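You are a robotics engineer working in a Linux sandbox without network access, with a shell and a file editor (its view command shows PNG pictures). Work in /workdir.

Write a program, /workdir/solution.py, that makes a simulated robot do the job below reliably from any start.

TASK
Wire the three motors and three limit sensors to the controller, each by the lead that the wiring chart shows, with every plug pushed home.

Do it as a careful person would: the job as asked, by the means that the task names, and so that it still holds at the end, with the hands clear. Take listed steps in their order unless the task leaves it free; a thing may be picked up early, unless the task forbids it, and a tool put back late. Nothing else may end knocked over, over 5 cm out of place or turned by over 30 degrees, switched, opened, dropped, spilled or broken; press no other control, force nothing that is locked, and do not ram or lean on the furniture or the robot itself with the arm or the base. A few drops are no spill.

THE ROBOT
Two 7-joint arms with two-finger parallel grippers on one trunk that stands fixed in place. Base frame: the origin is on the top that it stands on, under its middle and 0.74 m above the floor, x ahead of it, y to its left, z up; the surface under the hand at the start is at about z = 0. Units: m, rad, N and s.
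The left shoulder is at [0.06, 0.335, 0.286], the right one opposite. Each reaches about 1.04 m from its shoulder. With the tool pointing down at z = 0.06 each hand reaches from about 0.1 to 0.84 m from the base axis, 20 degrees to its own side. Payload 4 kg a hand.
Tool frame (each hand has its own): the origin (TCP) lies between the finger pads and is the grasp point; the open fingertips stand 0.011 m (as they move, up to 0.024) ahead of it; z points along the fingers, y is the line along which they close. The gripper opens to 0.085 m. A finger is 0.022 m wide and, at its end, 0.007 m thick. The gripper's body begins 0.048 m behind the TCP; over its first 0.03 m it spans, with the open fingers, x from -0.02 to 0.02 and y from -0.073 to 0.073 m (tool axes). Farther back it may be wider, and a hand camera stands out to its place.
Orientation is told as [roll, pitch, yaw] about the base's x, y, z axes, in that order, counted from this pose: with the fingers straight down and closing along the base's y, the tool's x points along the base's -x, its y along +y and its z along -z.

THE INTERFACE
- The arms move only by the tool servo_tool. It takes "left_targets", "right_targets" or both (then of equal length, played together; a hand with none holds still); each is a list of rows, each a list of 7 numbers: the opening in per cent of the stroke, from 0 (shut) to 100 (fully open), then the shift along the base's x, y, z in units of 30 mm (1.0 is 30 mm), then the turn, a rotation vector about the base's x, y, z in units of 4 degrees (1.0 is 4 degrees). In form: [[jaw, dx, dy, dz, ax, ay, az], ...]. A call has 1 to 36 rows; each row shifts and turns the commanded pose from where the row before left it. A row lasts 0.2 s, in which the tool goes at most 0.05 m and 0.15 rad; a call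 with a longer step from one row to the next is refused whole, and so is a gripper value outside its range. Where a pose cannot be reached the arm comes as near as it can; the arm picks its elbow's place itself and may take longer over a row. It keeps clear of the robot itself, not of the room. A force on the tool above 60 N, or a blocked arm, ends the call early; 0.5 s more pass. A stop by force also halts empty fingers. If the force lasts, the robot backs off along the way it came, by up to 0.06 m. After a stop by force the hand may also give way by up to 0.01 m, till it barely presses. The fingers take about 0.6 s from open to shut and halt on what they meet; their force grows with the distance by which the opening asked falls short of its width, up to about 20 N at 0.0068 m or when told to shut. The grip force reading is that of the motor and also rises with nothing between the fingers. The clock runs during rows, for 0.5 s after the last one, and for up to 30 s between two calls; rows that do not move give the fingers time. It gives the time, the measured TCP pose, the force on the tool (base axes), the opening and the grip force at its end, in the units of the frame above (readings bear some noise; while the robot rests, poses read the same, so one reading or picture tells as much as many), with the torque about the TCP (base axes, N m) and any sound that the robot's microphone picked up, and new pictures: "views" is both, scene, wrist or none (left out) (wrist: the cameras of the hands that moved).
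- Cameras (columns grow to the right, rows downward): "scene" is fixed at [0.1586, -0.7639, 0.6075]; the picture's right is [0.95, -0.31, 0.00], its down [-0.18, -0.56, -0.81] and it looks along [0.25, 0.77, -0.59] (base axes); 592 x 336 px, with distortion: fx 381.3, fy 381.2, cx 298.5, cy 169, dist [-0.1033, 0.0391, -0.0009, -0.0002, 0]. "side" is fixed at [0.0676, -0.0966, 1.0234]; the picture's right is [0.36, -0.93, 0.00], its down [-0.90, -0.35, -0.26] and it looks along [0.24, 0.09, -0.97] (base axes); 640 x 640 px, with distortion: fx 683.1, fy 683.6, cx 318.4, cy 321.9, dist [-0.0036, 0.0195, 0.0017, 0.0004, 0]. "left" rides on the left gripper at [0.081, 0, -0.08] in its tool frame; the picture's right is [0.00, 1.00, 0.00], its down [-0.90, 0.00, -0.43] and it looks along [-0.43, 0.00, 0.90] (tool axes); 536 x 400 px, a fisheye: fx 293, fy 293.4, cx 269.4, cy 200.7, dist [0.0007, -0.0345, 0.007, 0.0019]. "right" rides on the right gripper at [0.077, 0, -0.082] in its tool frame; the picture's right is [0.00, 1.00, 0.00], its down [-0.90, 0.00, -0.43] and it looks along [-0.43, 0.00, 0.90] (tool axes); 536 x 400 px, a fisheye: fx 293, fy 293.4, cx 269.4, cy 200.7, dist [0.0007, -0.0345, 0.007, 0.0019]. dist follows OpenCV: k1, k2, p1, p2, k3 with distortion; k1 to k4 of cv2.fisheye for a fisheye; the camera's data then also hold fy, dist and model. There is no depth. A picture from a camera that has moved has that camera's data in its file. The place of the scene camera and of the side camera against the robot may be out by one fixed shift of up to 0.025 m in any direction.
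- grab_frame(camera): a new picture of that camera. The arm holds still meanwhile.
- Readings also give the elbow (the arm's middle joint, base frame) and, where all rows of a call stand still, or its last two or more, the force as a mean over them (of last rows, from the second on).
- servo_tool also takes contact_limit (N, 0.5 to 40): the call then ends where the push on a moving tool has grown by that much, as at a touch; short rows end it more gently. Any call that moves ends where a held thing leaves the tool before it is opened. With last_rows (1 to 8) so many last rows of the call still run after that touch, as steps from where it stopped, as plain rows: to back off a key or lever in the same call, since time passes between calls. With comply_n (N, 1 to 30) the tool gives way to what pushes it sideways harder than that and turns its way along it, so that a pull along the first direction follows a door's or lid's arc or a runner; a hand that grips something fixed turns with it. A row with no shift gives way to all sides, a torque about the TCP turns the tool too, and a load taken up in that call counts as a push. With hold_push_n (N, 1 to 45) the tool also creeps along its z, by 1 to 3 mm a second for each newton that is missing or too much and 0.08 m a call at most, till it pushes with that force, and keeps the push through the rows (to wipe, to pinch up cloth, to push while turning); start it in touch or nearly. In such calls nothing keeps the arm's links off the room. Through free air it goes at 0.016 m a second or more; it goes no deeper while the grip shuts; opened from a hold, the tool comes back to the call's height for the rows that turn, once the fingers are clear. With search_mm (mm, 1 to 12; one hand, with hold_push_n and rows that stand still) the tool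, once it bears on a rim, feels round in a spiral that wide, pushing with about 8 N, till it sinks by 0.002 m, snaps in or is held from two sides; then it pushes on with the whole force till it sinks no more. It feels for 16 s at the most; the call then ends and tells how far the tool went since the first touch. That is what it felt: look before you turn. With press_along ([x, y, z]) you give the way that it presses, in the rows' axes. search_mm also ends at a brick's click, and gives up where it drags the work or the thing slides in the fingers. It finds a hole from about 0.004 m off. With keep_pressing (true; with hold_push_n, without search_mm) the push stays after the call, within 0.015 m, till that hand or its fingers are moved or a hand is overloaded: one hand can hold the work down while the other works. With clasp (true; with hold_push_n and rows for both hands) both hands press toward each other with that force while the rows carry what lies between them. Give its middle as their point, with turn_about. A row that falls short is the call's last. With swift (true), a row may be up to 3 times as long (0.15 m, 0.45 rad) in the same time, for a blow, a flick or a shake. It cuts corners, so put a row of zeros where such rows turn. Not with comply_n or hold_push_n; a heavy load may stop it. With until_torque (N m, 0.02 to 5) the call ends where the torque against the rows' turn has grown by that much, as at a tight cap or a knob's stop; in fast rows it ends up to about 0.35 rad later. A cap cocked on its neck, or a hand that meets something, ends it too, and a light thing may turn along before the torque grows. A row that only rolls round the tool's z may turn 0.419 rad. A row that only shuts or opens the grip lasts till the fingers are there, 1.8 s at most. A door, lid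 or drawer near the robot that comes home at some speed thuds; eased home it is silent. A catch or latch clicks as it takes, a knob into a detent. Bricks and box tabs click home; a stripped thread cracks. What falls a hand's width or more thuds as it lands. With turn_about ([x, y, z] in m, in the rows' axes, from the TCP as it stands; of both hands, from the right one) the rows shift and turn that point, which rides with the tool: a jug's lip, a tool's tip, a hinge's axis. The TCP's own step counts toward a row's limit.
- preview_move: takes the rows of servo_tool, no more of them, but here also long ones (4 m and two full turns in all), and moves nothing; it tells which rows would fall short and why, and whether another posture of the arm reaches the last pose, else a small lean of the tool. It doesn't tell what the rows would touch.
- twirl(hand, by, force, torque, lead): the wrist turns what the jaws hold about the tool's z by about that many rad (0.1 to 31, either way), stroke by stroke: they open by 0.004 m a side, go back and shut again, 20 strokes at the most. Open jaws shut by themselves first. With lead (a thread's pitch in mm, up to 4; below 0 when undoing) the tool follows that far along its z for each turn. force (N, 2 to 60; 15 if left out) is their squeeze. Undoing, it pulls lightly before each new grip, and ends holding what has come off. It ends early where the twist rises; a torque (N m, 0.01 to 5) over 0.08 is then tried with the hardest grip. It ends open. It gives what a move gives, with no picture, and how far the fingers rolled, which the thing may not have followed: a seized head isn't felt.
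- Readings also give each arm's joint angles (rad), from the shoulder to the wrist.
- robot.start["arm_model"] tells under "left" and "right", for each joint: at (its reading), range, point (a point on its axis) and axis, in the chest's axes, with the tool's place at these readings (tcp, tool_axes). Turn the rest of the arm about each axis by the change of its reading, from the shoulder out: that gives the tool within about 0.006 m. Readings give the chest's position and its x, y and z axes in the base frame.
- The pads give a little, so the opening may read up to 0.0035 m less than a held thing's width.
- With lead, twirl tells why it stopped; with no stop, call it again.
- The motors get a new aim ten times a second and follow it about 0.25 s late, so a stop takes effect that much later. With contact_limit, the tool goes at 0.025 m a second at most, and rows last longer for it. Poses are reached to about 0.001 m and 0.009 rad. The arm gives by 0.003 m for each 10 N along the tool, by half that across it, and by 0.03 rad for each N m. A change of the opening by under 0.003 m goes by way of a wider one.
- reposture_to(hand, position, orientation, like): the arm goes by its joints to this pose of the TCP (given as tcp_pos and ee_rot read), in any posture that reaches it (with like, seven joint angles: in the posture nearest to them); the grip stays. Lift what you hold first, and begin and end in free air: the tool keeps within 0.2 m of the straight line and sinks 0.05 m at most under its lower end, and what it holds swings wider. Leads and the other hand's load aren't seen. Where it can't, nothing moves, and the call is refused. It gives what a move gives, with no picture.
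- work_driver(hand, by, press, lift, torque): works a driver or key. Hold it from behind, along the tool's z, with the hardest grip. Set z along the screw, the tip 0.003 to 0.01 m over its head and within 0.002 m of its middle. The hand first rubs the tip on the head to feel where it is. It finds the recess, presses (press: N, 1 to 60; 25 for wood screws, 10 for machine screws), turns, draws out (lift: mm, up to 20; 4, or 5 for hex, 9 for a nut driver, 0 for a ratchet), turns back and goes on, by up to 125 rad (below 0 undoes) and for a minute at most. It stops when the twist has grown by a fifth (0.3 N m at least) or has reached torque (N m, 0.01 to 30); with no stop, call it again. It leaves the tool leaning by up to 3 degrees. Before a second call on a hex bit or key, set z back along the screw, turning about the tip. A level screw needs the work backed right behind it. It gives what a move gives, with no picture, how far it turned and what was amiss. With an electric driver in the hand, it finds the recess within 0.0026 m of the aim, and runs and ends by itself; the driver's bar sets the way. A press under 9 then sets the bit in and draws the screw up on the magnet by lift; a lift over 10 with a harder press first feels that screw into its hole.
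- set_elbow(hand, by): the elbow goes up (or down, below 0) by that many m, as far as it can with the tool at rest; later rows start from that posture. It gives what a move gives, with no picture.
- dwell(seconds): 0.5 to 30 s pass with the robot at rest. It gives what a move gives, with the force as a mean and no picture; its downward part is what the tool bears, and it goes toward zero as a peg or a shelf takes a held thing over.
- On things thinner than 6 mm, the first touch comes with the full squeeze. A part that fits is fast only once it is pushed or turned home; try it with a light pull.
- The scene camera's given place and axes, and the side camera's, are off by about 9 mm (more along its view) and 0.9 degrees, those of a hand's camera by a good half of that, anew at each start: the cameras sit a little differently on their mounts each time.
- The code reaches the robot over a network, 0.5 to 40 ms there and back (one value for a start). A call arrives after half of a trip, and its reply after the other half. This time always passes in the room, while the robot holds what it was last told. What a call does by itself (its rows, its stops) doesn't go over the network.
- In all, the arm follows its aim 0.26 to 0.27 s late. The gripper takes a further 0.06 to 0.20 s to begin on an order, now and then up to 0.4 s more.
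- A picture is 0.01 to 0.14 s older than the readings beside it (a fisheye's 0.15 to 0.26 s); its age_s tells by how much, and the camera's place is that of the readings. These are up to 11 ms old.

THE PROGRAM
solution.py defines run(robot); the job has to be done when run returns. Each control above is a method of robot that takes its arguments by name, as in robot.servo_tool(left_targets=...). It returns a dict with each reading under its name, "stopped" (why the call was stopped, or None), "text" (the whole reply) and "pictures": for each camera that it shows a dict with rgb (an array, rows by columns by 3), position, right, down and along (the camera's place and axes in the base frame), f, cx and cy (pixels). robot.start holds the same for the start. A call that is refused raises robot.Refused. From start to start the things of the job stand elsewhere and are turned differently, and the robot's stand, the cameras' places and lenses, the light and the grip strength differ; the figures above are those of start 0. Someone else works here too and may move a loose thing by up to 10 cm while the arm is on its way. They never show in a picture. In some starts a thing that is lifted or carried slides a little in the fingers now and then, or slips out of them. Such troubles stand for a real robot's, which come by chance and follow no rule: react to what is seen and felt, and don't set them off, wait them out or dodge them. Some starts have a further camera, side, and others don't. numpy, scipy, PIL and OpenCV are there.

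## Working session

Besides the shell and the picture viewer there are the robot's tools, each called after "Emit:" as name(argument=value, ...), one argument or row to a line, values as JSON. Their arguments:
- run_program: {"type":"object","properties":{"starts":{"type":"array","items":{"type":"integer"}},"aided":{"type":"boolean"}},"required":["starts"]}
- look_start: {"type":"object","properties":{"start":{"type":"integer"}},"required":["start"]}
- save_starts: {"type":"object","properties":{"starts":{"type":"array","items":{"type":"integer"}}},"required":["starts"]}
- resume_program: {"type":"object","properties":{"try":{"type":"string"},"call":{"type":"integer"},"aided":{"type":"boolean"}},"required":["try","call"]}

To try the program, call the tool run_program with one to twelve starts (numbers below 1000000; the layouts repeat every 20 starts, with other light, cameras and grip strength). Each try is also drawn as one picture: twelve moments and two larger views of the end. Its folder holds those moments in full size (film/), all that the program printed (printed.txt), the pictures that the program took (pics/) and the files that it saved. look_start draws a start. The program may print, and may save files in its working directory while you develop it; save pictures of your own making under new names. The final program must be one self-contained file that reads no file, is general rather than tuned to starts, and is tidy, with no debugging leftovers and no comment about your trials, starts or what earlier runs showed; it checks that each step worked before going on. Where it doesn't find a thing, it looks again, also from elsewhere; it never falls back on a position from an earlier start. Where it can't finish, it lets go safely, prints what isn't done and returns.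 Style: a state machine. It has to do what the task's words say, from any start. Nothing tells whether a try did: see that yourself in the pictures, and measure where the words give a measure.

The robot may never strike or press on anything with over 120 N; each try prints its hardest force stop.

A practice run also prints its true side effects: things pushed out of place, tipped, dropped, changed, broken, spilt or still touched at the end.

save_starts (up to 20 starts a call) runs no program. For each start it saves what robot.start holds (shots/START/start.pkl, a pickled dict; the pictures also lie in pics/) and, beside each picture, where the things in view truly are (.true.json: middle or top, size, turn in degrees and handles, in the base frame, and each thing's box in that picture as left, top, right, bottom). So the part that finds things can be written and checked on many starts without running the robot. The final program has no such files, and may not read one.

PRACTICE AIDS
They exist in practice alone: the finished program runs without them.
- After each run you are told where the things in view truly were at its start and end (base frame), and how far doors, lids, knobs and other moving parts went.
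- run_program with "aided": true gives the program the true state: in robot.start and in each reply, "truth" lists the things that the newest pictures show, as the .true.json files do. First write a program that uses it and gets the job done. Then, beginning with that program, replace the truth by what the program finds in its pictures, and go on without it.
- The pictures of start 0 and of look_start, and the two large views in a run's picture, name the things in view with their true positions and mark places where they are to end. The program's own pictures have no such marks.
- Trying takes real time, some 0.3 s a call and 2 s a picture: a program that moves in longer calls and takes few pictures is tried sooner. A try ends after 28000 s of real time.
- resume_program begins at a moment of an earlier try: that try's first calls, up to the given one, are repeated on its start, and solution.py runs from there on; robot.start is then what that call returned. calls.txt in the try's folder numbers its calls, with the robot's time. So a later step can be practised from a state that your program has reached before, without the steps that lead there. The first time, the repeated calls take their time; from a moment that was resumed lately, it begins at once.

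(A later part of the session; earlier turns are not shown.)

```bash
cd /workdir; cat src/80_job.py
```

```text
# ---------------------------------------------------------------- the state machine

class State(Enum):
    (FIND_DEVICES, CALIBRATE, READ_CHART, SURVEY, CHOOSE, RAKE, APPROACH, GRASP, PUT_DOWN, CARRY, INSERT,
     PUSH_HOME, RELEASE, PRESS_AGAIN, VERIFY, RECOVER, PARK, DONE) = range(18)


class Wiring:
    """Each state is a method of the same name, which returns the next state or raises a Hitch."""
    WITH_PLUG = (State.APPROACH, State.GRASP, State.PUT_DOWN, State.CARRY, State.INSERT, State.PUSH_HOME, State.RELEASE)
    MOST_HITCHES, MOST_PUSHES = 60, 2
    LEEWAY = 0.011          # the fingers open by so much to let go
    SHORT = 0.0009          # a plug that is seen to stand out farther is pushed again

    def __init__(self, robot):
        self.readings = dict(robot.start)
        self.left, self.right = (Hand(robot, name, self.readings) for name in HANDS)
        self.left.other, self.right.other = self.right, self.left
        self.hand = self.right                  # the one at work; the other one is parked
        self.first_views = [self.left.view(), self.right.view()]
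        between = (self.left.pose.p + self.right.pose.p) / 2
        self.set_room(0.45, between[1], max(self.left.pose.p[1], self.left.arm.shoulder[1]) + 0.08)      # till more is seen
        self.bench = self.plan = None
        self.grip = None                        # the held plug's pose in the tool frame
        self.gaps, self.doubts = {}, []         # by socket, as seen since something was last moved; sockets to look at
        self.unpressed = list(SOCKETS)          # their plugs still get a last push
        self.hitches, self.pushes = Counter(), Counter()

    def run(self, state):
        while state is not State.DONE:
            try:
                dbg("STATE", state.name)  #DEV
                state = getattr(self, state.name.lower())()
            except Exception as hitch:      # whatever the fault, the hands have to end safe
                if not isinstance(hitch, Hitch): print(_tb.format_exc())  #DEV
                print(f"{state.name}: {hitch}")
                state = self.after_hitch(state)
        undone = [f"{socket.name} ({'not seen to be home' if socket in self.room.filled else 'no plug'})"
                  for socket in SOCKETS if not self.is_home(socket)]
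        print(f"Not done: {', '.join(undone)}." if undone else "All twelve plugs are home.")

    def after_hitch(self, state):
        self.hitches[state] += 1
        if state is State.PARK:
            return State.DONE
        if self.bench is None:
            return state if self.hitches[state] < 3 else State.PARK
        if sum(self.hitches.values()) > self.MOST_HITCHES:
            return State.PARK
        if state in self.WITH_PLUG:
            self.bench.note_trouble(self.plug)
        if state is State.PUT_DOWN and self.plan.move.cost == np.inf:
            self.grip = None
        return State.SURVEY if state is State.RECOVER else State.RECOVER

    # ---- what the states share

    @property
    def plug(self):
        return self.plan.move.plug

    def is_home(self, socket):
        gap = self.gaps.get(socket)
        return gap is not None and gap < (self.SHORT if self.pushes[socket] < self.MOST_PUSHES else 2 * self.SHORT)

    def set_room(self, face, middle, edge):
        columns = [hand.arm.shoulder[:2] for hand in (self.left, self.right)]
        self.room = self.left.room = self.right.room = Room(face, middle, edge, columns)

    def use(self, hand):
        if hand is not self.hand:
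            self.hand.park()
            self.hand = hand
        return hand

    def look_from(self, *poses, opening=STROKE / 3):
        """A view from the first of these poses that a hand can reach, or None."""
        for hand, pose in product((self.hand, self.hand.other), poses):
            if hand.ways([pose], opening) and self.use(hand).go_to([pose], opening):
                return hand.look()
        return None

    def hitch(self, what):
        return Hitch(f"the {self.plug.colour} plug {what}")

    def hover(self, distance, or_other_hand=False):
        """Brings the hand above the plug in work."""
        grasp = self.plan.grasp
        if not self.use(self.plan.hand).go_to([backed(grasp.pose, distance)] + self.plan.poses[1:], grasp.opening):
            plan = or_other_hand and self.bench.plan_move(self.plan.move, self.bench.grasps.get(self.plug, []), [self.hand.other])
            if not plan:
                raise self.hitch("is out of reach")
            self.plan = plan
            self.hover(distance)

    def measure_grip(self, spread, doubt):
        """Finds the plug between the fingers. Tells whether it is still there."""
        sight, kind = Sight(self.hand.look(), self.room), self.plug.kind
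        if self.hand.width < 0.008:
            return False
        pose, score = fit_plug([sight], self.plug.colour, kind, self.hand.pose @ self.grip,
                               [spread, 0.0006, spread, 0, 30 * spread, 0.01], [doubt, 0.001, doubt, 1, 50 * doubt, 0.02])
        grip = self.hand.pose.inverse() @ pose
        dbg("grip", round(score, 2), self.hand.width, "change", six(self.grip.inverse() @ grip), "is", six(Pose(-FINGERTIP * EZ, TOOL_DOWN).inverse() @ grip), sights=[sight], plug=self.plug._replace(pose=pose))  #DEV
        if score > 0.35:
            self.grip = grip
        return score > 0.35

    def path_to(self, goal):
        """The hand's poses that take the held plug to above a goal."""
        path = carry_path(self.hand.pose @ self.grip, goal, self.plan.move.pivot, self.room.face)
        return [pose @ self.grip.inverse() for pose in path]

    def haul(self, poses):
        """Carries the plug; slowly, and stopping at a pull, where its lead may be caught."""
        guard = {"contact_limit": 4} if self.bench.may_snag(self.plug.colour) else {}
        self.hand.move(*poses, step=0.025, **guard)
        dbg("hauled", guard, self.hand.width, self.readings[self.hand.name + "_wrist_force"])  #DEV

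    def tip(self, share=1.0):
        """A pose on the held plug's metal tip, in the tool frame."""
        return self.grip @ Pose((BODY_LENGTH / 2 + share * self.plug.kind.tip_length) * EX, np.eye(3))

    def depth(self):
        """How far the held plug's tip is beyond the sockets' plane."""
        return (self.hand.row.inverse() @ self.hand.pose @ self.tip()).p[0]

    def inserted(self, depth, pitch=0.0):
        """The hand's pose with the plug's tip so deep in its socket (or before it, below 0)."""
        return self.hand.row @ Pose([depth, self.plan.move.socket.offset, -SOCKET_PLAY], turn(1, pitch)) @ self.tip().inverse()

    def find_refuge(self, rolls):
        """Makes a place near by the held plug's goal, at one of these rolls. Tells whether there is one."""
        hand = self.hand
        for place, roll in product(self.bench.refuges(self.plan.move, hand.pose @ self.grip), rolls):
            goal = Pose(place.p, place.R @ turn(0, roll))
            poses = [hand.pose, *self.path_to(goal), self.set_down(goal)]
            if np.isfinite(hand.strain(hand.q[None], poses, hand.width)[0]):
                self.plan = self.plan._replace(move=self.plan.move._replace(cost=np.inf, goal=goal, socket=None))
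                return True
        return False

    def set_down(self, goal):
        """The hand's pose with the plug just above a goal, and the fingers clear of the table."""
        pose = goal.shifted(0.002 * EZ) @ self.grip.inverse()
        return pose.shifted(max(0.003 - lowest_point(pose, self.plug.kind.width + self.LEEWAY), 0) * EZ)

    def let_go(self, distance=0.035):
        """Opens the fingers a little and backs away."""
        self.hand.glide(opening=min(self.hand.width + self.LEEWAY, STROKE), rest=4)
        self.grip = None
        self.hand.move(backed(self.hand.pose, distance))

    def rise(self):
        """Lifts the empty hand. It opens wide where there is room, since a twisted plug can stay wedged in it."""
        pose, wide = self.hand.pose, 0.06
        opening = wide if self.room.hand_gap(pose.p, pose.R, wide) > 0.003 else None
        self.hand.glide(backed(pose, max(0.11 - pose.p[2], 0)), opening=opening, step=0.015)

    def plan_push(self, socket, gap):
        """Plans to take hold of a plug in its socket. Tells whether a hand can."""
        self.room.filled.remove(socket)
        self.plan = self.bench.plan_push(socket, gap, (self.hand, self.hand.other))
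        if self.plan:
            self.gaps = {}
        else:
            self.room.filled.add(socket)
        return self.plan is not None

    def seat_gap(self, sight, socket):
        """How far the socket's plug stands out from home; None where it is not seen there."""
        home, colour = seat(self.hand.row, socket), self.bench.chart[socket.line]
        pose, score = fit_plug([sight], colour, socket.kind, home, [0.003, 0.0006, 0, 0, 0, 0.01], [0.02, 0.001, 1, 1, 1, 0.02])
        dbg("seat", socket.name, round(score, 2), six(home.inverse() @ pose), sights=[sight], plug=Plug(colour, socket.kind, pose))  #DEV
        return home.p[0] - pose.p[0] if score > 0.4 else None

    # ---- the states that get ready

    def find_devices(self):
        """Looks for the row of devices from where the hands start, and if need be from places between them."""
        rows = [find_row(view) for view in self.first_views]
        for aside in (0, 0.12, -0.12, 0.25, -0.25):
            if max(rows)[0] < 0.7:
                view = self.look_from(hand_pose([0.42, self.room.middle + aside, 0.34]), opening=STROKE)
                rows += [find_row(view)] if view else []
        score, face, middle = max(rows)
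        if score < 0.62:
            raise Hitch("the controller is not to be seen")
        edge = find_table_edge(self.first_views[0], (face, middle)) or middle + ROW_SPAN[1] + 0.1
        dbg("row", score, face, middle, edge)  #DEV
        self.set_room(face, middle, edge)
        self.left.parked, self.right.parked = self.left.q, self.right.q
        self.hand = self.left if middle > 0.1 else self.right
        return State.CALIBRATE

    def calibrate(self):
        """Each hand looks at the sockets from three sides."""
        room = self.room
        for hand in [hand for hand in (self.hand.other, self.hand) if hand.row is None]:
            y, pictures = np.clip(0.3 * hand.arm.shoulder[1], room.middle - 0.22, room.middle + 0.2), []
            for back, turned in ((0.06, 35), (0.08, 22), (0.05, 15)):
                poses = [hand_pose([room.face - back, y - 0.04 * side, 0.08 + 0.02 * abs(side)], side * turned * DEG, 12 * DEG)
                         for side in (-1, 0, 1)]
                if hand.row is None and self.use(hand).go_to(poses, STROKE):
                    pictures += [hand.look(pose).picture for pose in poses]
                    hand.row, hand.mount = calibrate(pictures, room) or (None, hand.mount)
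            if hand.row is None:
                raise Hitch(f"the {hand.name} camera does not make out the sockets")
            dbg("calibrated", hand.name, six(hand.row), six(hand.mount))  #DEV
        self.set_room(*self.hand.row.p[:2], room.edge)
        return State.READ_CHART

    def read_chart(self):
        for back, aside, height, tilt in ((0.02, 0, 0.2, 30), (0, 0.02, 0.33, 10), (0.03, 0.02, 0.25, 35)):
            pose = hand_pose([self.room.face - back, self.room.middle + aside, height], 0, tilt * DEG)
            view = self.look_from(pose, opening=STROKE)
            chart = view and read_chart(view, self.room)
            if chart:
                print("The chart shows:", ", ".join(f"{s.name} {chart[s.line]}" for s in SOCKETS if not s.on_controller))
                self.bench = Bench(self.room, chart)
                return State.SURVEY
        raise Hitch("the chart cannot be read")

    # ---- the states that decide

    def survey(self):
        """Looks at the leads from above, and from elsewhere while some are missing."""
        room, bench, table = self.room, self.bench, None
        sought = bench.wanted()
        if not sought:
            self.doubts = [socket for socket in SOCKETS if socket not in self.gaps]
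            return State.PRESS_AGAIN if self.unpressed else State.VERIFY if self.doubts else State.PARK
        for back, aside, height, tilt in ((0.17, 0, 0.35, 0), (0.12, 0.17, 0.22, 0), (0.12, -0.17, 0.22, 0),
                                          (0.19, 0.15, 0.26, -22), (0.19, -0.15, 0.26, -22)):
            place = [room.face - back, room.middle + aside, height]
            view = sought and self.look_from(*[hand_pose(place, yaw * DEG, tilt * DEG) for yaw in (0, 15, -15)])
            if view:
                sight = Sight(view, room)
                table = table or Table(sight)
                table.add(sight, {colour: bench.kinds[colour] for colour in sought})
                bench.update(table)
                dbg("survey", [(c[0], round(arc_lengths(l.line)[-1], 2), sum(p is not None for p in l.plugs), "".join(o[0] for o in l.covers)) for c, l in bench.leads.items()], survey=sight, leads=bench.leads.values())  #DEV
                self.doubts = [socket for socket in SOCKETS if socket not in self.gaps
                               and table.shows_plug(bench.chart[socket.line], seat(room.row, socket)) != (socket in room.filled)]
                if self.doubts:
                    return State.VERIFY
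                sought = bench.missing()
        if table is None:
            raise Hitch("neither hand gets a view of the table")
        return State.CHOOSE

    def choose(self):
        self.plan = self.bench.next_plan((self.hand, self.hand.other))
        if self.plan is None:
            self.bench.note_impasse()
            self.gaps, self.doubts = {}, SOCKETS
            return State.VERIFY
        dbg("plan", self.plan.hand.name, round(self.plan.cost, 1), plan=self.plan)  #DEV
        return State.RAKE if isinstance(self.plan.move, Stroke) else State.APPROACH

    def press_again(self):
        """Once all is wired, each plug gets a last push: the other leads may have tugged at it."""
        socket = self.unpressed.pop()
        return State.APPROACH if socket in self.room.filled and self.plan_push(socket, 0) else State.SURVEY

    def verify(self):
        """Looks at the sockets in doubt from near by, and takes up a plug that is not quite home."""
        room = self.room
        for socket, yaw in product(self.doubts, (0, 25, -25)):
            if self.is_home(socket) or (yaw and socket not in room.filled and self.gaps.get(socket) is None):
                continue
            group = SOCKETS[SOCKETS.index(socket) // 3 * 3:][:3]
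            place = seat(room.row, socket if yaw else group[1]).p + [-0.02, 0, 0.1]
            view = self.look_from(hand_pose(place, yaw * DEG, 10 * DEG), opening=STROKE)
            for other in [other for other in group if view and not self.is_home(other)]:
                gap = self.seat_gap(Sight(view, room), other)
                if gap is not None or other is socket:
                    self.gaps[other] = self.gaps.get(other) if gap is None else gap
        for socket in self.doubts:
            if self.gaps.setdefault(socket, None) is None and socket in room.filled:
                print(f"{socket.name}: its plug has come out")
                room.filled.remove(socket)
        room.filled |= {socket for socket, gap in self.gaps.items() if gap is not None}
        for socket, gap in self.gaps.items():
            if gap is not None and gap >= self.SHORT and self.pushes[socket] < self.MOST_PUSHES:
                self.pushes[socket] += 1
                if self.plan_push(socket, gap):
                    return State.APPROACH
        return State.SURVEY

    # ---- the states that handle a lead

    def rake(self):
        """Sets the shut fingers down behind a cable and draws it aside."""
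        hand, (above, down, end, _) = self.use(self.plan.hand), self.plan.poses
        self.bench.shifts[self.plan.move.colour] += 1
        self.gaps = {}
        if not hand.go_to(self.plan.poses, 0):
            raise Hitch("the arm finds no way to the cable")
        hand.move(backed(down, 0.02), rest=2)
        hand.settle(backed(down, 0.02), 0.001)
        touched = hand.glide(down.shifted(-0.002 * EZ), step=0.0025, contact_limit=2.5)
        dbg("rake down", touched, six(down.inverse() @ hand.pose), lowest_point(hand.pose, 0), self.readings[hand.name + "_wrist_force"])  #DEV
        hand.glide(hand.pose.shifted(end.p - down.p), step=0.012, hold_push_n=2, press_along=[0, 0, -1])
        dbg("raked", six(end.inverse() @ hand.pose), self.readings[hand.name + "_wrist_force"])  #DEV
        hand.move(hand.pose.shifted(0.05 * EZ))
        return State.SURVEY

    def approach(self):
        """Looks at the plug from two heights, and fits the grasp to what is seen. It may lie propped on a cable."""
        sights = []
        for distance, spread in ((FAR_HOVER, [0.004, 0.004, 0, 0, 0, 0.1]), (NEAR_HOVER, [0.003, 0.003, 0.002, 0.05, 0.06, 0.08])):
            self.hover(distance, or_other_hand=not sights)
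            sights.append(Sight(self.hand.look(), self.room))
            pose, score = fit_plug(sights, self.plug.colour, self.plug.kind, self.plug.pose, spread)
            if score < 0.65:
                loose = fit_plug(sights, self.plug.colour, self.plug.kind, pose, [0.005, 0.005, 0.008, 0.2, 0.3, 0.15], rounds=12)
                dbg("loose", round(score, 2), round(loose[1], 2), six(loose[0]))  #DEV
                if loose[1] > score + 0.1 and loose[0].p[2] > 0.004:
                    pose, score = loose
            dbg("close", round(score, 2), six(self.plug.pose.inverse() @ pose), six(pose), sights=sights, plug=self.plug._replace(pose=pose))  #DEV
            if score < 0.42:
                raise self.hitch("is not where it was seen")
            move = self.plan.move._replace(plug=self.plug._replace(pose=pose))
            plan = self.bench.plan_move(move, grasps(move.plug, sights[0], self.room), [self.hand])
            if plan is None:
                self.bench.troubles.append(self.plug)
                raise self.hitch("cannot be taken as it lies")
            self.plan = plan
        return State.GRASP

    def grasp(self):
        hand, grasp, kind, pose = self.hand, self.plan.grasp, self.plug.kind, laid(self.plug)
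        self.gaps = {}
        self.hover(NEAR_HOVER)
        hand.settle(backed(grasp.pose, NEAR_HOVER), 0.0008)
        touched = hand.glide(grasp.pose, step=0.0028, rest=1, contact_limit=4)
        dbg("down", round(grasp.cost, 1), grasp.opening, six(pose.inverse() @ grasp.pose @ Pose(FINGERTIP * EZ, TOOL_DOWN)), "err", six(grasp.pose.inverse() @ hand.pose), "low", lowest_point(hand.pose, hand.width), bool(touched))  #DEV
        if touched and hand.pose.apply(FINGERTIP * EZ)[2] > pose.p[2] + kind.height / 2 - 0.002:
            raise self.hitch("has something in the fingers' way")
        hand.glide(opening=0, rest=3)
        local = hand.pose.inverse() @ pose
        self.grip = Pose(local.p * [1, 0, 1], turn(1, np.arctan2(-local.R[2, 0], local.R[0, 0])))
        dbg("shut", hand.width, self.readings[hand.name + "_wrist_force"], self.readings[hand.name + "_gripper_force"])  #DEV
        if not kind.height - 0.002 < hand.width < kind.width + 0.0022 or not self.measure_grip(0.0015, 0.001):
            self.let_go()
            raise self.hitch("is not squarely in the fingers")
        if kind is BLADE and hand.width < (kind.width + kind.height) / 2 and not is_seated(self.plan.move):
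            if not self.find_refuge(np.array([60, -60, 50, -50]) * DEG * (-1) ** self.bench.failures[self.plug.colour]):
                raise self.hitch("lies on its side and cannot be tipped over here")
            print(f"The {self.plug.colour} plug lies on its side, and is tipped over.")
            self.bench.failures[self.plug.colour] += 1
            return State.PUT_DOWN
        if self.plan.move.socket is None:
            return State.PUT_DOWN
        return State.PUSH_HOME if is_seated(self.plan.move) else State.CARRY

    def put_down(self):
        hand, goal = self.hand, self.plan.move.goal
        self.bench.shifts[self.plug.colour] += 1
        down = self.set_down(goal)
        self.haul(self.path_to(goal) + [down.shifted(0.015 * EZ)])
        hand.glide(down, step=0.003, contact_limit=3)
        self.let_go(0.018)
        self.rise()
        return State.SURVEY

    def carry(self):
        self.haul(self.path_to(self.inserted(-0.007) @ self.grip))
        if not self.measure_grip(0.003, 0.002):
            raise self.hitch("has left the fingers")
        return State.INSERT

    def insert(self):
        """Presses the plug's tip into the opening, feeling for it. The push tips the hand forward a little."""
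        hand, kind = self.hand, self.plug.kind
        for search in (4, 6, 8):
            home = self.inserted(kind.tip_length)
            if self.room.hand_gap(home.p, home.R, kind.width) < 0.001:
                break
            hand.move(self.inserted(-0.005, -1.5 * DEG))
            hand.settle(self.inserted(-0.004, -1.5 * DEG), 0.0007)
            aim = hand.pose  #DEV
            hand.glide(rest=5, hold_push_n=14, press_along=hand.row.R[:, 0].tolist(), search_mm=search)
            dbg("pressed", "snap" in self.readings["text"], "depth", round(self.depth() * 1000, 1), "moved", six(Pose(hand.pose.p - aim.p, hand.pose.R @ aim.R.T)), self.readings[hand.name + "_wrist_force"])  #DEV
            if not self.measure_grip(0.003, 0.003):
                break
            if self.depth() > 0.003:
                return State.PUSH_HOME
            hand.move(hand.pose.shifted(-(self.depth() + 0.008) * EX))
        raise self.hitch("does not go in")

    def push_home(self):
        """Straightens the plug about its tip and pushes, rocking it a little so that it cannot jam, till it sinks no more."""
        hand, pivot, along = self.hand, self.tip(0.5), self.hand.row.R[:, 0].tolist()
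        for _ in range(3):
            before = self.depth()
            poses = [Pose((hand.pose @ pivot).p, hand.row.R @ turn(1, pitch * DEG)) @ pivot.inverse()
                     for pitch in (0, 0, 0, 0, 1.5, 1.5, -3, -3, -3, 0)]
            dbg("straighten", round(self.depth() * 1000, 1), six(hand.pose.inverse() @ poses[0]))  #DEV
            hand.glide(poses[0], step=0.002, rest=1)
            dbg("straight", round(self.depth() * 1000, 1), self.readings[self.hand.name + "_wrist_force"])  #DEV
            hand.glide(*poses[1:], rest=2, hold_push_n=19, press_along=along)
            dbg("pushed", round(self.depth() * 1000, 1), six(self.hand.pose), self.readings[self.hand.name + "_wrist_force"])  #DEV
            hand.glide(rest=4, hold_push_n=1, press_along=along)
            dbg("eased", round(self.depth() * 1000, 1), six(self.hand.pose), self.readings[self.hand.name + "_wrist_force"])  #DEV
            if self.depth() < before + 0.0015:
                break
        return State.RELEASE

    def release(self):
        socket = self.plan.move.socket
        self.let_go()
        self.room.filled.add(socket)
        gap = self.seat_gap(Sight(self.hand.look(), self.room), socket)
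        if gap is None or gap >= self.SHORT:
            self.bench.failures[self.plug.colour] += 1
            self.doubts = [socket]
            return State.VERIFY
        print(f"{socket.name}: {self.plug.colour} plug in")
        return State.SURVEY

    # ---- the states that wind up

    def recover(self):
        """Gets the hand empty and up. A plug that is still held is laid down near by."""
        hand = self.hand
        if self.grip is not None and hand.width > 0.008:
            hand.glide(hand.pose.shifted(min(self.room.face - 0.035 - (hand.pose @ self.grip).p[0], 0) * EX))
            if self.find_refuge((0,)):
                return State.PUT_DOWN
        if hand.opening == 0:
            self.let_go()
        self.rise()
        return State.SURVEY

    def park(self):
        if self.hand.opening == 0:
            self.let_go()
        self.hand.park()
        return State.DONE


def run(robot):
    Wiring(robot).run(State.FIND_DEVICES)
```

```bash
cd /workdir; cat src/10_head.py src/20_row.py
```

```text
"""Wires three motors and three limit sensors to the controller, as the wiring chart shows.

The hand cameras are calibrated on the sockets and the chart is read. Then one plug after the
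other is found, picked up, measured in the fingers, pushed home and checked. A plug that cannot
be taken where it lies is first moved to a better place. Lengths are in m, angles in rad.
"""
from collections import Counter, namedtuple
from enum import Enum
from itertools import permutations, product

import cv2
import numpy as np
from scipy.ndimage import maximum_filter1d
from scipy.optimize import least_squares
from scipy.sparse import csr_matrix
from scipy.sparse.csgraph import dijkstra
from scipy.spatial import cKDTree
from scipy.spatial.transform import Rotation

DEG = np.pi / 180
EX, EY, EZ = np.eye(3)
HANDS = ("left", "right")

# The two kinds of plug: a coloured body with a metal tip in front and a black boot behind.
PlugKind = namedtuple("PlugKind", "width height tip_length cable")
BLADE = PlugKind(width=0.018, height=0.016, tip_length=0.013, cable=0.006)
PIN = PlugKind(width=0.014, height=0.014, tip_length=0.010, cable=0.0045)
BODY_LENGTH, BOOT_LENGTH, CABLE_LENGTH = 0.032, 0.010, 0.35
BOOT_WIDTHS = (0.0098, 0.0066)
TINTS = {"red": (2, 0.62), "yellow": (46, 0.75), "green": (131, 0.54), "blue": (222, 0.62), "purple": (279, 0.45)}
COLOURS = (*TINTS, "white")     # a tint is a hue in degrees and a saturation

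# The sockets lie in one upright plane that faces the robot. Offsets run along y from the
# controller's middle; greys are those of the face, the rim and the opening; line is the chart's.
Socket = namedtuple("Socket", "name offset kind greys line on_controller")
MOTOR_GREYS, CONTROLLER_GREYS, SENSOR_GREYS = (40, 110, 27), (68, 135, 32), (140, 140, 45)
SOCKETS = (
    [Socket(f"{a} MOTOR", 0.297 - 0.066 * i, BLADE, MOTOR_GREYS, i, False) for i, a in enumerate("XYZ")]
    + [Socket(f"MOTORS {a}", 0.1 - 0.04 * i, BLADE, CONTROLLER_GREYS, i, True) for i, a in enumerate("XYZ")]
    + [Socket(f"LIMITS {a}", -0.02 - 0.04 * i, PIN, CONTROLLER_GREYS, 3 + i, True) for i, a in enumerate("XYZ")]
    + [Socket(f"{a} LIMIT", -0.167 - 0.06 * i, PIN, SENSOR_GREYS, 3 + i, False) for i, a in enumerate("XYZ")]
)
SOCKET_HEIGHT, DEVICE_HEIGHT, DEVICE_DEPTH = 0.033, 0.078, 0.06
SOCKET_PLAY = 0.0007        # a plug rests so far below its opening's middle
ROW_SPAN = (-0.312, 0.327)
CHART_FOOT, CHART_LEAN = 0.083, 30 * DEG        # the chart's board stands behind the devices
CHART_TOP_LINE, CHART_PITCH = 0.253, 0.0315     # measured up along the board

STROKE = 0.085
FINGER_THICKNESS, FINGER_WIDTH = 0.007, 0.022
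FINGERTIP = 0.0238          # ahead of the TCP, at the openings that the plugs need
TOOL_DOWN = np.diag([-1.0, 1.0, -1.0])
JOINT_SPEED = 0.35          # rad/s, when the arm goes by its joints


# ---------------------------------------------------------------- geometry

def turn(axis, angle):
    """Rotation matrices about a base axis (0, 1 or 2), for one angle or an array of them."""
    c, s = np.cos(angle), np.sin(angle)
    i, j = (axis + 1) % 3, (axis + 2) % 3
    m = np.zeros(np.shape(angle) + (3, 3))
    m[..., axis, axis], m[..., i, i], m[..., j, j], m[..., j, i], m[..., i, j] = 1, c, c, s, -s
    return m


def attitude(yaw=0.0, pitch=0.0, roll=0.0):
    return turn(2, yaw) @ turn(1, pitch) @ turn(0, roll)


def rotvec(matrix):
    return Rotation.from_matrix(matrix).as_rotvec()


def from_rotvec(vector):
    return Rotation.from_rotvec(vector).as_matrix()


def wrap(angle):
    return (angle + np.pi) % (2 * np.pi) - np.pi


def norm(v):
    return np.linalg.norm(v, axis=-1)


def ramp(value, start, end):
    """0 up to the start, 1 from the end on."""
    return np.clip((value - start) / (end - start), 0, 1)


def unit(v):
    return v / np.maximum(norm(v), 1e-12)[..., None]


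class Pose:
    """A place p and axes R (columns)."""

    def __init__(self, p, R):
        self.p, self.R = np.array(p, float), np.array(R, float)

    def __matmul__(self, other):
        return Pose(self.p + self.R @ other.p, self.R @ other.R)

    def inverse(self):
        return Pose(-self.R.T @ self.p, self.R.T)

    def shifted(self, shift):
        return Pose(self.p + shift, self.R)

    def apply(self, points):
        return np.asarray(points) @ self.R.T + self.p

    @property
    def yaw(self):
        return np.arctan2(self.R[1, 0], self.R[0, 0])


def hand_pose(p, yaw=0.0, tilt=0.0, roll=0.0):
    """The fingers point down, and by tilt ahead; the camera trails behind."""
    return Pose(p, attitude(yaw, -tilt, roll) @ TOOL_DOWN)


def seat(row, socket):
    """The pose of a plug that is home in a socket."""
    return row @ Pose([-BODY_LENGTH / 2, socket.offset, 0], np.eye(3))


class View:
    """One picture of a hand camera (a fisheye) with the pose it was taken from."""

    def __init__(self, picture, pose=None):
        self.picture, self.rgb = picture, np.ascontiguousarray(picture["rgb"][..., :3])
        self.pose = pose or self.stated_pose(picture)
        self.focal = np.array([picture["f"], picture.get("fy", picture["f"])])
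        self.centre = np.array([picture["cx"], picture["cy"]])
        self.lens = np.r_[np.asarray(picture["dist"], float)[3::-1], 1.0]

    @staticmethod
    def stated_pose(picture):
        u, _, v = np.linalg.svd(np.array([picture["right"], picture["down"], picture["along"]]).T)
        return Pose(picture["position"], u @ v)

    def project(self, points):
        q = (np.asarray(points) - self.pose.p) @ self.pose.R
        r = np.hypot(q[..., 0], q[..., 1]) + 1e-12
        angle = np.minimum(np.arctan2(r, q[..., 2]), 1.6)
        return q[..., :2] * (angle * np.polyval(self.lens, angle ** 2) / r)[..., None] * self.focal + self.centre

    def rays(self, pixels):
        m = (np.asarray(pixels, float) - self.centre) / self.focal
        angle = d = norm(m) + 1e-12
        for _ in range(6):
            angle = d / np.polyval(self.lens, angle ** 2)
        return np.concatenate([m * (np.sin(angle) / d)[..., None], np.cos(angle)[..., None]], -1) @ self.pose.R.T

    def on_level(self, pixels, z):
        rays = self.rays(pixels)
        return self.pose.p + rays * ((z - self.pose.p[2]) / np.minimum(rays[..., 2], -1e-3))[..., None]

    def inside(self, pixels, border=4):
        height, width = self.rgb.shape[:2]
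        u, v = pixels[..., 0], pixels[..., 1]
        return ((u > border) & (u < width - border) & (v > border) & (v < height - border)
                & (norm((pixels - self.centre) / self.focal) < 1.01))

    def sample(self, points, image=None):
        """The image's values where a 2-D array of points is seen."""
        pixels = self.project(points).astype(np.float32)
        return cv2.remap(self.rgb if image is None else image, pixels[..., 0], pixels[..., 1], cv2.INTER_LINEAR)


def grid(origin, across, down, columns, rows):
    return (np.asarray(origin, float) + np.arange(columns)[None, :, None] * across
            + np.arange(rows)[:, None, None] * down)


def best_match(scores):
    """Column and row (with fractions) and height of the highest score; None at the border."""
    row, column = np.unravel_index(scores.argmax(), scores.shape)
    if not (0 < row < scores.shape[0] - 1 and 0 < column < scores.shape[1] - 1):
        return None

    def vertex(a, b, c):
        return (a - c) / (2 * (a - 2 * b + c) - 1e-9)
    return (column + vertex(*scores[row, column - 1:column + 2]),
            row + vertex(*scores[row - 1:row + 2, column]), scores[row, column])


def correlate(image, template):
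    return cv2.matchTemplate(image.astype(np.float32), template.astype(np.float32), cv2.TM_CCOEFF_NORMED)


# ---------------------------------------------------------------- the row of devices

def find_row(view):
    """Where the controller's middle meets the sockets' plane, from above: (score, x, y)."""
    step = 0.002
    x, y = np.meshgrid(0.075 - step * np.arange(46), 0.35 - step * np.arange(255), indexing="ij")
    on_row = (x > 0) & (x < DEVICE_DEPTH - 0.004)
    controller = on_row & (abs(y) < 0.122)
    motors = on_row & np.any([abs(y - s.offset) < 0.028 for s in SOCKETS[:3]], axis=0)
    origin = np.array([0.75, view.pose.p[1] + 0.55, DEVICE_HEIGHT])
    points = grid(origin, -step * EY, -step * EX, 550, 250)
    seen = view.inside(view.project(points))
    logs = np.log(view.sample(points) + 8.0)
    logs[~seen] = np.median(logs[seen], axis=0)
    warmth = logs[..., 0] - logs[..., 1:].mean(-1)
    warmth = np.clip(warmth - np.median(warmth), -0.4, 0.15)
    brightness = np.clip(logs.mean(-1) - np.median(logs), -0.6, 0.3)
    match = best_match(0.7 * correlate(warmth, 0.3 * motors - controller)
                       + 0.3 * correlate(brightness, 0.5 * motors - controller))
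    if match is None:
        return 0.0, 0.0, 0.0
    return match[2], origin[0] - step * match[1] - x[0, 0], origin[1] - step * match[0] - y[0, 0]


def find_table_edge(view, row):
    """The y of the table's left edge, beyond which a wall may stand; None where none is seen."""
    step = 0.002
    points = grid([row[0] + 0.15, row[1] + ROW_SPAN[1] + 0.06, 0], step * EY, -step * EX, 150, 150)
    logs = cv2.GaussianBlur(np.log(view.sample(points) + 8.0), (0, 0), 1.5)
    seen = view.inside(view.project(points), 8)
    change = np.median(np.where(seen[:, 6:] & seen[:, :-6], norm(logs[:, 6:] - logs[:, :-6]), 0), axis=0)
    if change.max() < 0.08:
        return None
    return points[0, 3 + np.argmax(change > 0.6 * change.max()), 1]


PATCH_STEP = 0.00025


def socket_template(socket, blur):
    half = np.array([40, 32] if socket.kind is BLADE else [28, 28])
    y, z = np.meshgrid(*[(np.arange(8 * h + 4) - 4 * h - 1.5) * PATCH_STEP / 4 for h in half])
    outside = np.maximum(abs(y) - 0.0063, abs(z) - 0.0043) if socket.kind is BLADE else np.hypot(y, z) - 0.00305
    face, rim, opening = socket.greys
    fine = np.where(outside < 0, opening, np.where(outside < 0.001, rim, face)).astype(np.float32)
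    return cv2.GaussianBlur(cv2.resize(fine, tuple(2 * half + 1), interpolation=cv2.INTER_AREA), (0, 0), blur)


def find_socket(view, socket, place, reach):
    """The pixel at which an empty socket is seen within reach of a place, or None."""
    if not view.inside(view.project(place), 20) or unit(place - view.pose.p)[0] < 0.42:
        return None
    margin, matches = int(reach / PATCH_STEP), []
    for blur in (1.5, 3.0, 4.5):
        template = socket_template(socket, blur)
        rows, columns = np.array(template.shape) + 2 * margin
        corner = place + np.array([0, columns - 1, rows - 1]) * PATCH_STEP / 2
        patch = view.sample(grid(corner, -PATCH_STEP * EY, -PATCH_STEP * EZ, columns, rows)).mean(-1)
        matches.append(best_match(correlate(patch, template)) or (0, 0, 0))
    column, row, score = max(matches, key=lambda match: match[2])
    return view.project(place - np.array([0, column - margin, row - margin]) * PATCH_STEP) if score > 0.8 else None


def calibrate(pictures, room):
    """The row's pose and the error of a camera's mount, from pictures of the sockets; None if they don't agree."""
    def unpack(v):
        return Pose([room.face, room.middle, SOCKET_HEIGHT] + v[:3], turn(2, v[3])), Pose(v[4:7], from_rotvec(v[7:]))

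    def predict(v):
        row, mount = unpack(v)
        return row.apply([s.offset * EY for s in SOCKETS]), [View(p, View.stated_pose(p) @ mount) for p in pictures]

    def misfit(v):
        places, views = predict(v)
        return np.array([views[i].project(places[k]) - pixel for i, k, pixel in seen])
    doubt = np.array([0.02, 0.02, 0.0003, 0.003] + [0.005] * 3 + [0.01] * 3)
    v = np.zeros(10)
    for reach in (0.016, 0.006, 0.003):
        places, views = predict(v)
        seen = [(i, k, find_socket(view, socket, places[k], reach))
                for i, view in enumerate(views) for k, socket in enumerate(SOCKETS)]
        seen = [sighting for sighting in seen if sighting[2] is not None]
        if len(seen) < 6:
            return None
        v = least_squares(lambda v: np.r_[misfit(v).ravel() / 0.4, v / doubt], v, loss="soft_l1", x_scale=doubt).x
    agreeing = np.bincount([i for i, _, _ in seen], norm(misfit(v)) < 1.0)
    return unpack(v) if np.sum(agreeing >= 2) >= 3 else None
```

```bash
cd /workdir; cat dev/t36.py dev/lib.py dev/ed.py dev/t38.py; cat dev/rec.py; grep -n -E "^(target|plan|survey|[A-Z_]+:|Not done|All)" runs/023_start207/log.txt | head -70 | cut -c1-200
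```

```text
from lib import *
def revive(run,st,nsurvey,n):
    T=Try(run,st)
    class Rb:
        start=T.R[0][2]
        class Refused(Exception): pass
    W=Wiring(Rb)
    for k in range(1,n+1):
        if isinstance(T.R[k][2],dict): W.readings.update(T.R[k][2])
    for h in (W.left,W.right): h.row,h.mount=T.cal[h.name]; h.parked=h.q
    W.set_room(*T.row.p[:2],T.edge); W.room.filled=T.room(n).filled
    W.bench=Bench(W.room,CH); h,s=T.sight(nsurvey); s.room=W.room; W.hand=getattr(W,h)
    t=Table(s); t.add(s,{c:W.bench.kinds[c] for c in W.bench.wanted()}); W.bench.update(t)
    return T,W
if __name__=='__main__':
    T,W=revive(22,92,636,645)
    W.plan=W.bench.next_plan((W.hand,W.hand.other)); print(W.plug.colour,six(W.plug.pose))
    W.grip=W.hand.pose.inverse()@W.plug.pose
    for sgn in (1,-1):
        t=time.time(); print(W.find_refuge(np.array([60,-60,50,-50])*DEG*sgn),six(W.plan.move.goal),time.time()-t)
    # survey poses
    for s,(face,middle) in sorted(ROWS.items()):
        if s not in (0,2,5,6,7,8,10,16,19): continue
        rb=Fake(s); room=Room(face,middle,middle+0.46,COLS); H=hands(rb,room)
        for h in H.values(): h.park()
        print(s,[''.join(h.name[0] for h in H.values() if any(h.ways([hand_pose([face-b,middle+a,z],y*DEG,t*DEG)],0.03) for y in (0,15,-15))) for b,a,z,t in ((0.17, 0, 0.35, 0), (0.12, 0.17, 0.22, 0), (0.12, -0.17, 0.22, 0),(0.19, 0.15, 0.26, -22), (0.19, -0.15, 0.26, -22))])
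import glob,pickle,json,os,sys,time
exec(compile('\n\n'.join(open(f).read() for f in sorted(glob.glob('/workdir/src/*.py'))),'sol','exec'))
np.set_printoptions(precision=3,suppress=True,linewidth=220)
ROWS={**{s:(0.4745,-0.06) for s in (0,1,3,4,9,11,12,14,15,17,18)},2:(0.4745,0.035),13:(0.4745,0.035),5:(0.4245,0.19),6:(0.4745,0.19),7:(0.4245,0.39),8:(0.4745,0.24),10:(0.4245,0.34),16:(0.4745,0.34),19:(0.4745,0.39)}
def start(s): return pickle.load(open(f'/workdir/shots/{s}/start.pkl','rb'))
def truth(s):
    P={}
    for c in ('side','scene','left','right'):
        try: d=json.load(open(f'/workdir/shots/{s}/pics/000_{c}.true.json'))
        except: continue
        for t in d['things']:
            if 'plug' in t['name']: P[(t['name'],*t['centre'])]=(t['name'].split()[0],np.array(t['centre']),wrap((t['yaw']+90)*DEG))
    return list(P.values())
class Fake:
    """kinematic stand-in"""
    class Refused(Exception): pass
    def __init__(s,n):
        s.start=start(n); s.r={k:v for k,v in s.start.items()}; s.t=0; s.log=[]
        chest=Pose(s.r["chest position"],np.array(s.r["chest axes"]).T)
        s.arms={h:Arm(s.start['arm_model'][h],chest) for h in HANDS}
    def set(s,h,q):
        _,_,p,R=s.arms[h].chain(q); s.r[h+'_joint angles']=q; s.r[h+'_tcp_pos']=p; s.r[h+'_ee_rot']=Rotation.from_matrix(R@TOOL_DOWN).as_euler('xyz'); s.r['t']=s.t
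        return dict(s.r)
    def servo_tool(s,**k):
        h='left' if 'left_targets' in k else 'right'; q=np.array(s.r[h+'_joint angles']); _,_,p,R=s.arms[h].chain(q); P=[]
        for r in k[h+'_targets']:
            p=p+np.array(r[1:4])*0.03; R=from_rotvec(np.array(r[4:])*4*DEG)@R; P.append(Pose(p,R))
        s.t+=0.2*len(P)+0.5; s.log.append(f's{len(P)}')
        return s.set(h,s.arms[h].follow(q[None],P+P[-1:]*2)[-1,0])
    def reposture_to(s,hand,position,orientation,like):
        d=abs(np.array(like)-s.r[hand+'_joint angles']).max()/0.35; s.t+=d+0.5; s.log.append(f'R{d:.0f}')
        return s.set(hand,np.array(like))
def hands(robot,room):
    rd=dict(robot.start); H={h:Hand(robot,h,rd) for h in HANDS}
    H['left'].other,H['right'].other=H['right'],H['left']
    for h in H.values(): h.room=room
    return H
KIND={c:(BLADE if c in('red','green','blue') else PIN) for c in COLOURS}
def draw(img,view,pose,kind,k=1,col=(255,0,255),off=(0,0)):
    pts,n,w,b=plug_outline(kind,(view.pose.p-pose.p)@pose.R)
    for u in view.project(pose.apply(pts)):
        cv2.circle(img,tuple(((u-off+0.5)*k*16-8).astype(int)),int(1.0*16*max(1,k/4)),col,-1,cv2.LINE_AA,4)
def crop(view,pose,kind,half=60,k=4,txt=''):
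    c=view.project(pose.p).round().astype(int); o=c-half
    im=cv2.getRectSubPix(view.rgb,(2*half+1,2*half+1),(float(c[0]),float(c[1]))); im=cv2.resize(im,None,fx=k,fy=k,interpolation=cv2.INTER_CUBIC)
    draw(im,view,pose,kind,k,off=o)
    for i,l in enumerate(txt.split('\n')): cv2.putText(im,l,(3,14+14*i),0,0.45,(255,255,0),1,cv2.LINE_AA)
    return im
def mont(ims,cols,f='/workdir/v/a.png'):
    ims=list(ims); ims+=[ims[0]*0]*(-len(ims)%cols)
    cv2.imwrite(f,np.vstack([np.hstack(ims[i:i+cols]) for i in range(0,len(ims),cols)])[...,::-1])
def record(d):
    if not os.path.exists(d): d=glob.glob(f'/workdir/runs/{int(d):03d}_*')[0]
    out=[]; f=open(d+'/rec.pkl','rb')
    while True:
        try: out.append(pickle.load(f))
        except EOFError: return out
def six(P): return '(' + ' '.join(f'{v:.1f}' for v in P.p * 1000) + ' | ' + ' '.join(f'{v:.1f}' for v in Rotation.from_matrix(P.R).as_euler('xyz', degrees=True)) + ')'
def dbg(*a,**k): print(*a)
COLS=np.array([[.06,.336],[.06,-.336]])
BGR={'red':(255,60,60),'green':(60,255,60),'blue':(80,140,255),'purple':(230,100,255),'yellow':(255,255,0),'white':(255,255,255)}
def surveys():
    out={}
    for d in sorted(glob.glob('/workdir/runs/009_*')+glob.glob('/workdir/runs/011_*')):
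        if os.path.exists(d+'/view0.34.pkl'):
            out[int(d.split('start')[1])%20]=[pickle.load(open(d+f'/view{h}.pkl','rb')) for h in (0.34,0.38)]
    for s,(row,V) in pickle.load(open('/workdir/dev/chart.pkl','rb')).items():
        out.setdefault(s,[(*V[2],row[0],row[1],row[1]+.46)]*2)
    return {s:[Sight(View(p,Pose(a,b)),Room(f,m,e,COLS)) for p,a,b,f,m,e in v] for s,v in sorted(out.items())}
def ortho(sight,leads=(),txt='',k=700):
    room=sight.room; P=grid([room.face+0.02,room.middle+0.45,0.005],-EY/k,-EX/k,int(.88*k),int(.39*k)); im=sight.view.sample(P)
    u=lambda q:np.stack([(room.middle+0.45-q[...,1])*k,(room.face+0.02-q[...,0])*k],-1).round().astype(np.int32)
    for i,l in enumerate(leads):
        if l is None: continue
        cv2.polylines(im,[u(l.line)],False,(0,0,0),1,cv2.LINE_AA)
        for p in l.plugs:
            if p: cv2.arrowedLine(im,tuple(u(p.pose.p)),tuple(u(p.pose.apply([.04,0,0]))),(255,0,255),1,cv2.LINE_AA)
        cv2.putText(im,'<'+''.join(c[0] for c in l.covers),(40+i*70,im.shape[0]-4),0,0.55,BGR[l.colour],1,cv2.LINE_AA)
    cv2.putText(im,txt,(3,im.shape[0]-4),0,0.55,(0,255,255),1,cv2.LINE_AA)
    return im,u
import re
CH=['green','red','blue','purple','yellow','white']
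def Psix(s):
    v=np.array(s.replace('|','').strip('()').split(),float); return Pose(v[:3]/1000,Rotation.from_euler('xyz',v[3:],degrees=True).as_matrix())
class Try:
    def __init__(s,run,st):
        s.d=f'/workdir/runs/{run:03d}_start{st}'; s.R=record(s.d); s.log=open(s.d+'/log.txt').read()
        s.cal={m[0]:[Psix(x) for x in m[1:]] for m in re.findall(r'calibrated (\w+) \((.*?)\) \((.*?)\)',s.log)}
        s.row=list(s.cal.values())[-1][0]; s.edge=float(re.search(r'\] row \S+ \S+ \S+ (\S+)',s.log)[1])
    def room(s,n):
        room=Room(s.row.p[0],s.row.p[1],s.edge,COLS); room.filled={k for k in SOCKETS for m in re.findall(r'\[(\d+) \d+s\] PRINT '+k.name+': .* plug in',s.log) if int(m)<=n}; return room
    def sight(s,n):
        h,pic=list(s.R[n][2]['pictures'].items())[0]
        return h,Sight(View(pic,View.stated_pose(pic)@s.cal[h][1]),s.room(n))
def sub(f,a,b):
    f='/workdir/src/'+[n for n in __import__('os').listdir('/workdir/src') if n.startswith(str(f))][0]
    s=open(f).read(); assert s.count(a)==1,(f,s.count(a),a); open(f,'w').write(s.replace(a,b))
def between(f,a,b,new):
    f='/workdir/src/'+[n for n in __import__('os').listdir('/workdir/src') if n.startswith(str(f))][0]
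    s=open(f).read(); i=s.index(a); j=s.index(b,i+len(a)) if b else len(s); open(f,'w').write(s[:i]+new+s[j:])
from lib import *
for d in sorted(glob.glob('/workdir/runs/02[23]_*')):
    run,st=int(d.split('/')[-1][:3]),int(d.split('start')[1]); T=Try(run,st); s0=T.R[0][2]
    chest=Pose(s0["chest position"],np.array(s0["chest axes"]).T); A=Arm(s0['arm_model']['left'],chest)
    R=[(i,r[2]) for i,r in enumerate(T.R) if isinstance(r[2],dict) and 'left_joint angles' in r[2]]
    q=np.array([r['left_joint angles'] for _,r in R]); c,rad,_,_=A.balls(q); gap=T.row.p[1]+0.467-c[...,1]-rad
    i,j=np.unravel_index(gap.argmin(),gap.shape)
    hard=[l for _,r in R for l in r.get('text','').split('\n') if 'hardest press' in l][-1:]
    lean=[(n,l[-45:]) for n,r in R for l in r.get('text','').split('\n') if 'leant' in l or 'touch' in l]
    print(run,st,'edge-mid %.3f'%(T.edge-T.row.p[1]),'min gap %.3f ball %d call %d'%(gap.min(),j,R[i][0]),c[i,j],hard,lean[:8])
    if lean:
        for n,_ in lean[:5]:
            k=[a for a,_ in R].index(n); print('   ',n,gap[k],c[k,2],c[k,5])


import pickle as _pk, time as _tm, traceback as _tb, builtins as _bi
_run = run
_REC = None
def six(P):
    return '(' + ' '.join(f'{v:.1f}' for v in P.p * 1000) + ' | ' + ' '.join(f'{v:.1f}' for v in Rotation.from_matrix(P.R).as_euler('xyz', degrees=True)) + ')'
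def _draw(img, view, pose, kind, k=1, col=(255, 0, 255), off=(0, 0)):
    pts, n, w, b = plug_outline(kind, (view.pose.p - pose.p) @ pose.R)
    for u in view.project(pose.apply(pts)):
        cv2.circle(img, tuple(((u - off + 0.5) * k * 16 - 8).astype(int)), 16, col, -1, cv2.LINE_AA, 4)
def dbg(*a, sights=None, plug=None, survey=None, leads=(), plan=None):
    r = _REC
    if r is None: return
    np.set_printoptions(precision=4, suppress=True, linewidth=250, legacy='1.25')
    _bi.print(f'[{r.n} {r.t:.0f}s]', *[round(float(x), 4) if isinstance(x, (float, np.floating)) else x for x in a], file=r.log, flush=True)
    if sights:
        v = sights[-1].view; c = v.project(plug.pose.p).round().astype(int); h = 70
        im = cv2.resize(cv2.getRectSubPix(v.rgb, (2 * h + 1, 2 * h + 1), (float(np.clip(c[0], 0, 535)), float(np.clip(c[1], 0, 399)))), None, fx=2, fy=2, interpolation=cv2.INTER_CUBIC)
        _draw(im, v, plug.pose, plug.kind, 2, off=c - h)
        cv2.putText(im, f'{r.n} {a[0]} {a[1]}', (3, 14), 0, 0.5, (255, 255, 0), 1, cv2.LINE_AA)
        r.k += 1; cv2.imwrite(f'd_{r.n:04d}_{r.k:03d}_{a[0]}.jpg', im[..., ::-1])
    global _IM, _U
    if survey:
        room = survey.room; P = grid([room.face + 0.03, room.middle + 0.46, 0.007], -0.001 * EY, -0.001 * EX, 920, 420)
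        _IM = im = survey.view.sample(P)
        _U = u = lambda q: np.stack([(room.middle + 0.46 - q[..., 1]) * 1000, (room.face + 0.03 - q[..., 0]) * 1000], -1).round().astype(np.int32)
        for i, l in enumerate(leads):
            cv2.polylines(im, [u(l.line)], False, (0, 0, 0), 1, cv2.LINE_AA)
            for p in l.plugs:
                if p: cv2.arrowedLine(im, tuple(u(p.pose.p)), tuple(u(p.pose.apply([0.04, 0, 0]))), (255, 0, 255), 1, cv2.LINE_AA)
            if l.covers: cv2.putText(im, l.colour[0] + '<' + ''.join(c[0] for c in l.covers), (90 + i * 110, 410), 0, 0.8, (255, 255, 255), 2, cv2.LINE_AA)
        cv2.putText(im, f'{r.n}', (3, 410), 0, 0.9, (255, 255, 0), 2, cv2.LINE_AA)
        r.sn = r.n; cv2.imwrite(f's_{r.n:04d}.jpg', im[..., ::-1])
    if plan:
        m = plan.move
        a, b = (m.spot.p, m.spot.apply(m.length * EY)) if isinstance(m, Stroke) else (m.plug.pose.p, m.goal.p)
        cv2.arrowedLine(_IM, tuple(_U(a)), tuple(_U(b)), (255, 128, 0) if isinstance(m, Stroke) else (0, 255, 255), 2, cv2.LINE_AA, 0, 0.08)
        cv2.putText(_IM, f'{plan.hand.name[0]} {plan.cost:.1f}', (780, 410), 0, 0.9, (0, 255, 255), 2, cv2.LINE_AA)
        cv2.imwrite(f's_{r.sn:04d}.jpg', _IM[..., ::-1])
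        _bi.print('      ', 'rake ' + m.colour if isinstance(m, Stroke) else f'{m.plug.colour} to {m.socket.name if m.socket else "table"} move {m.cost:.1f} grasp {plan.grasp.cost:.1f}', file=r.log, flush=True)
class _Rec:
    def __init__(s, robot):
        s.r = robot; s.start = robot.start; s.Refused = robot.Refused; s.f = open('rec.pkl', 'wb'); s.n = 0; s.t = 0; s.k = 0
        s.log = open('log.txt', 'w')
        _pk.dump(('start', {}, dict(robot.start)), s.f)
    def __getattr__(s, name):
        def call(**k):
            s.n += 1
            try: r = getattr(s.r, name)(**k)
            except s.Refused as e:
                _pk.dump((name, k, str(e)), s.f); s.f.flush(); dbg('REFUSED', name, e); raise
            s.t = r.get('t', s.t)
            heard = [l for l in r.get('text', '').split('\n') if 'heard' in l]
            if heard or r.get('stopped'): dbg('   ', name, heard, (r.get('stopped') or '')[:90])
            _pk.dump((name, k, dict(r)), s.f); s.f.flush()
            return r
        return call
def run(robot):
    global print, _REC
    _REC = rec = _Rec(robot); t0 = _tm.time()
    def print(*a):
        dbg('PRINT', *a)
        if not str(a[0]).endswith('plug in') and 'chart shows' not in str(a[0]): _bi.print(f'[{rec.n}]', *[str(x)[:1500 if 'Trace' in str(x) else 110] for x in a])
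    try: _run(rec)
    except Exception: print(_tb.format_exc())
    print(f'sim {rec.t:.0f} real {_tm.time() - t0:.0f} cpu {_tm.process_time():.0f}')
```

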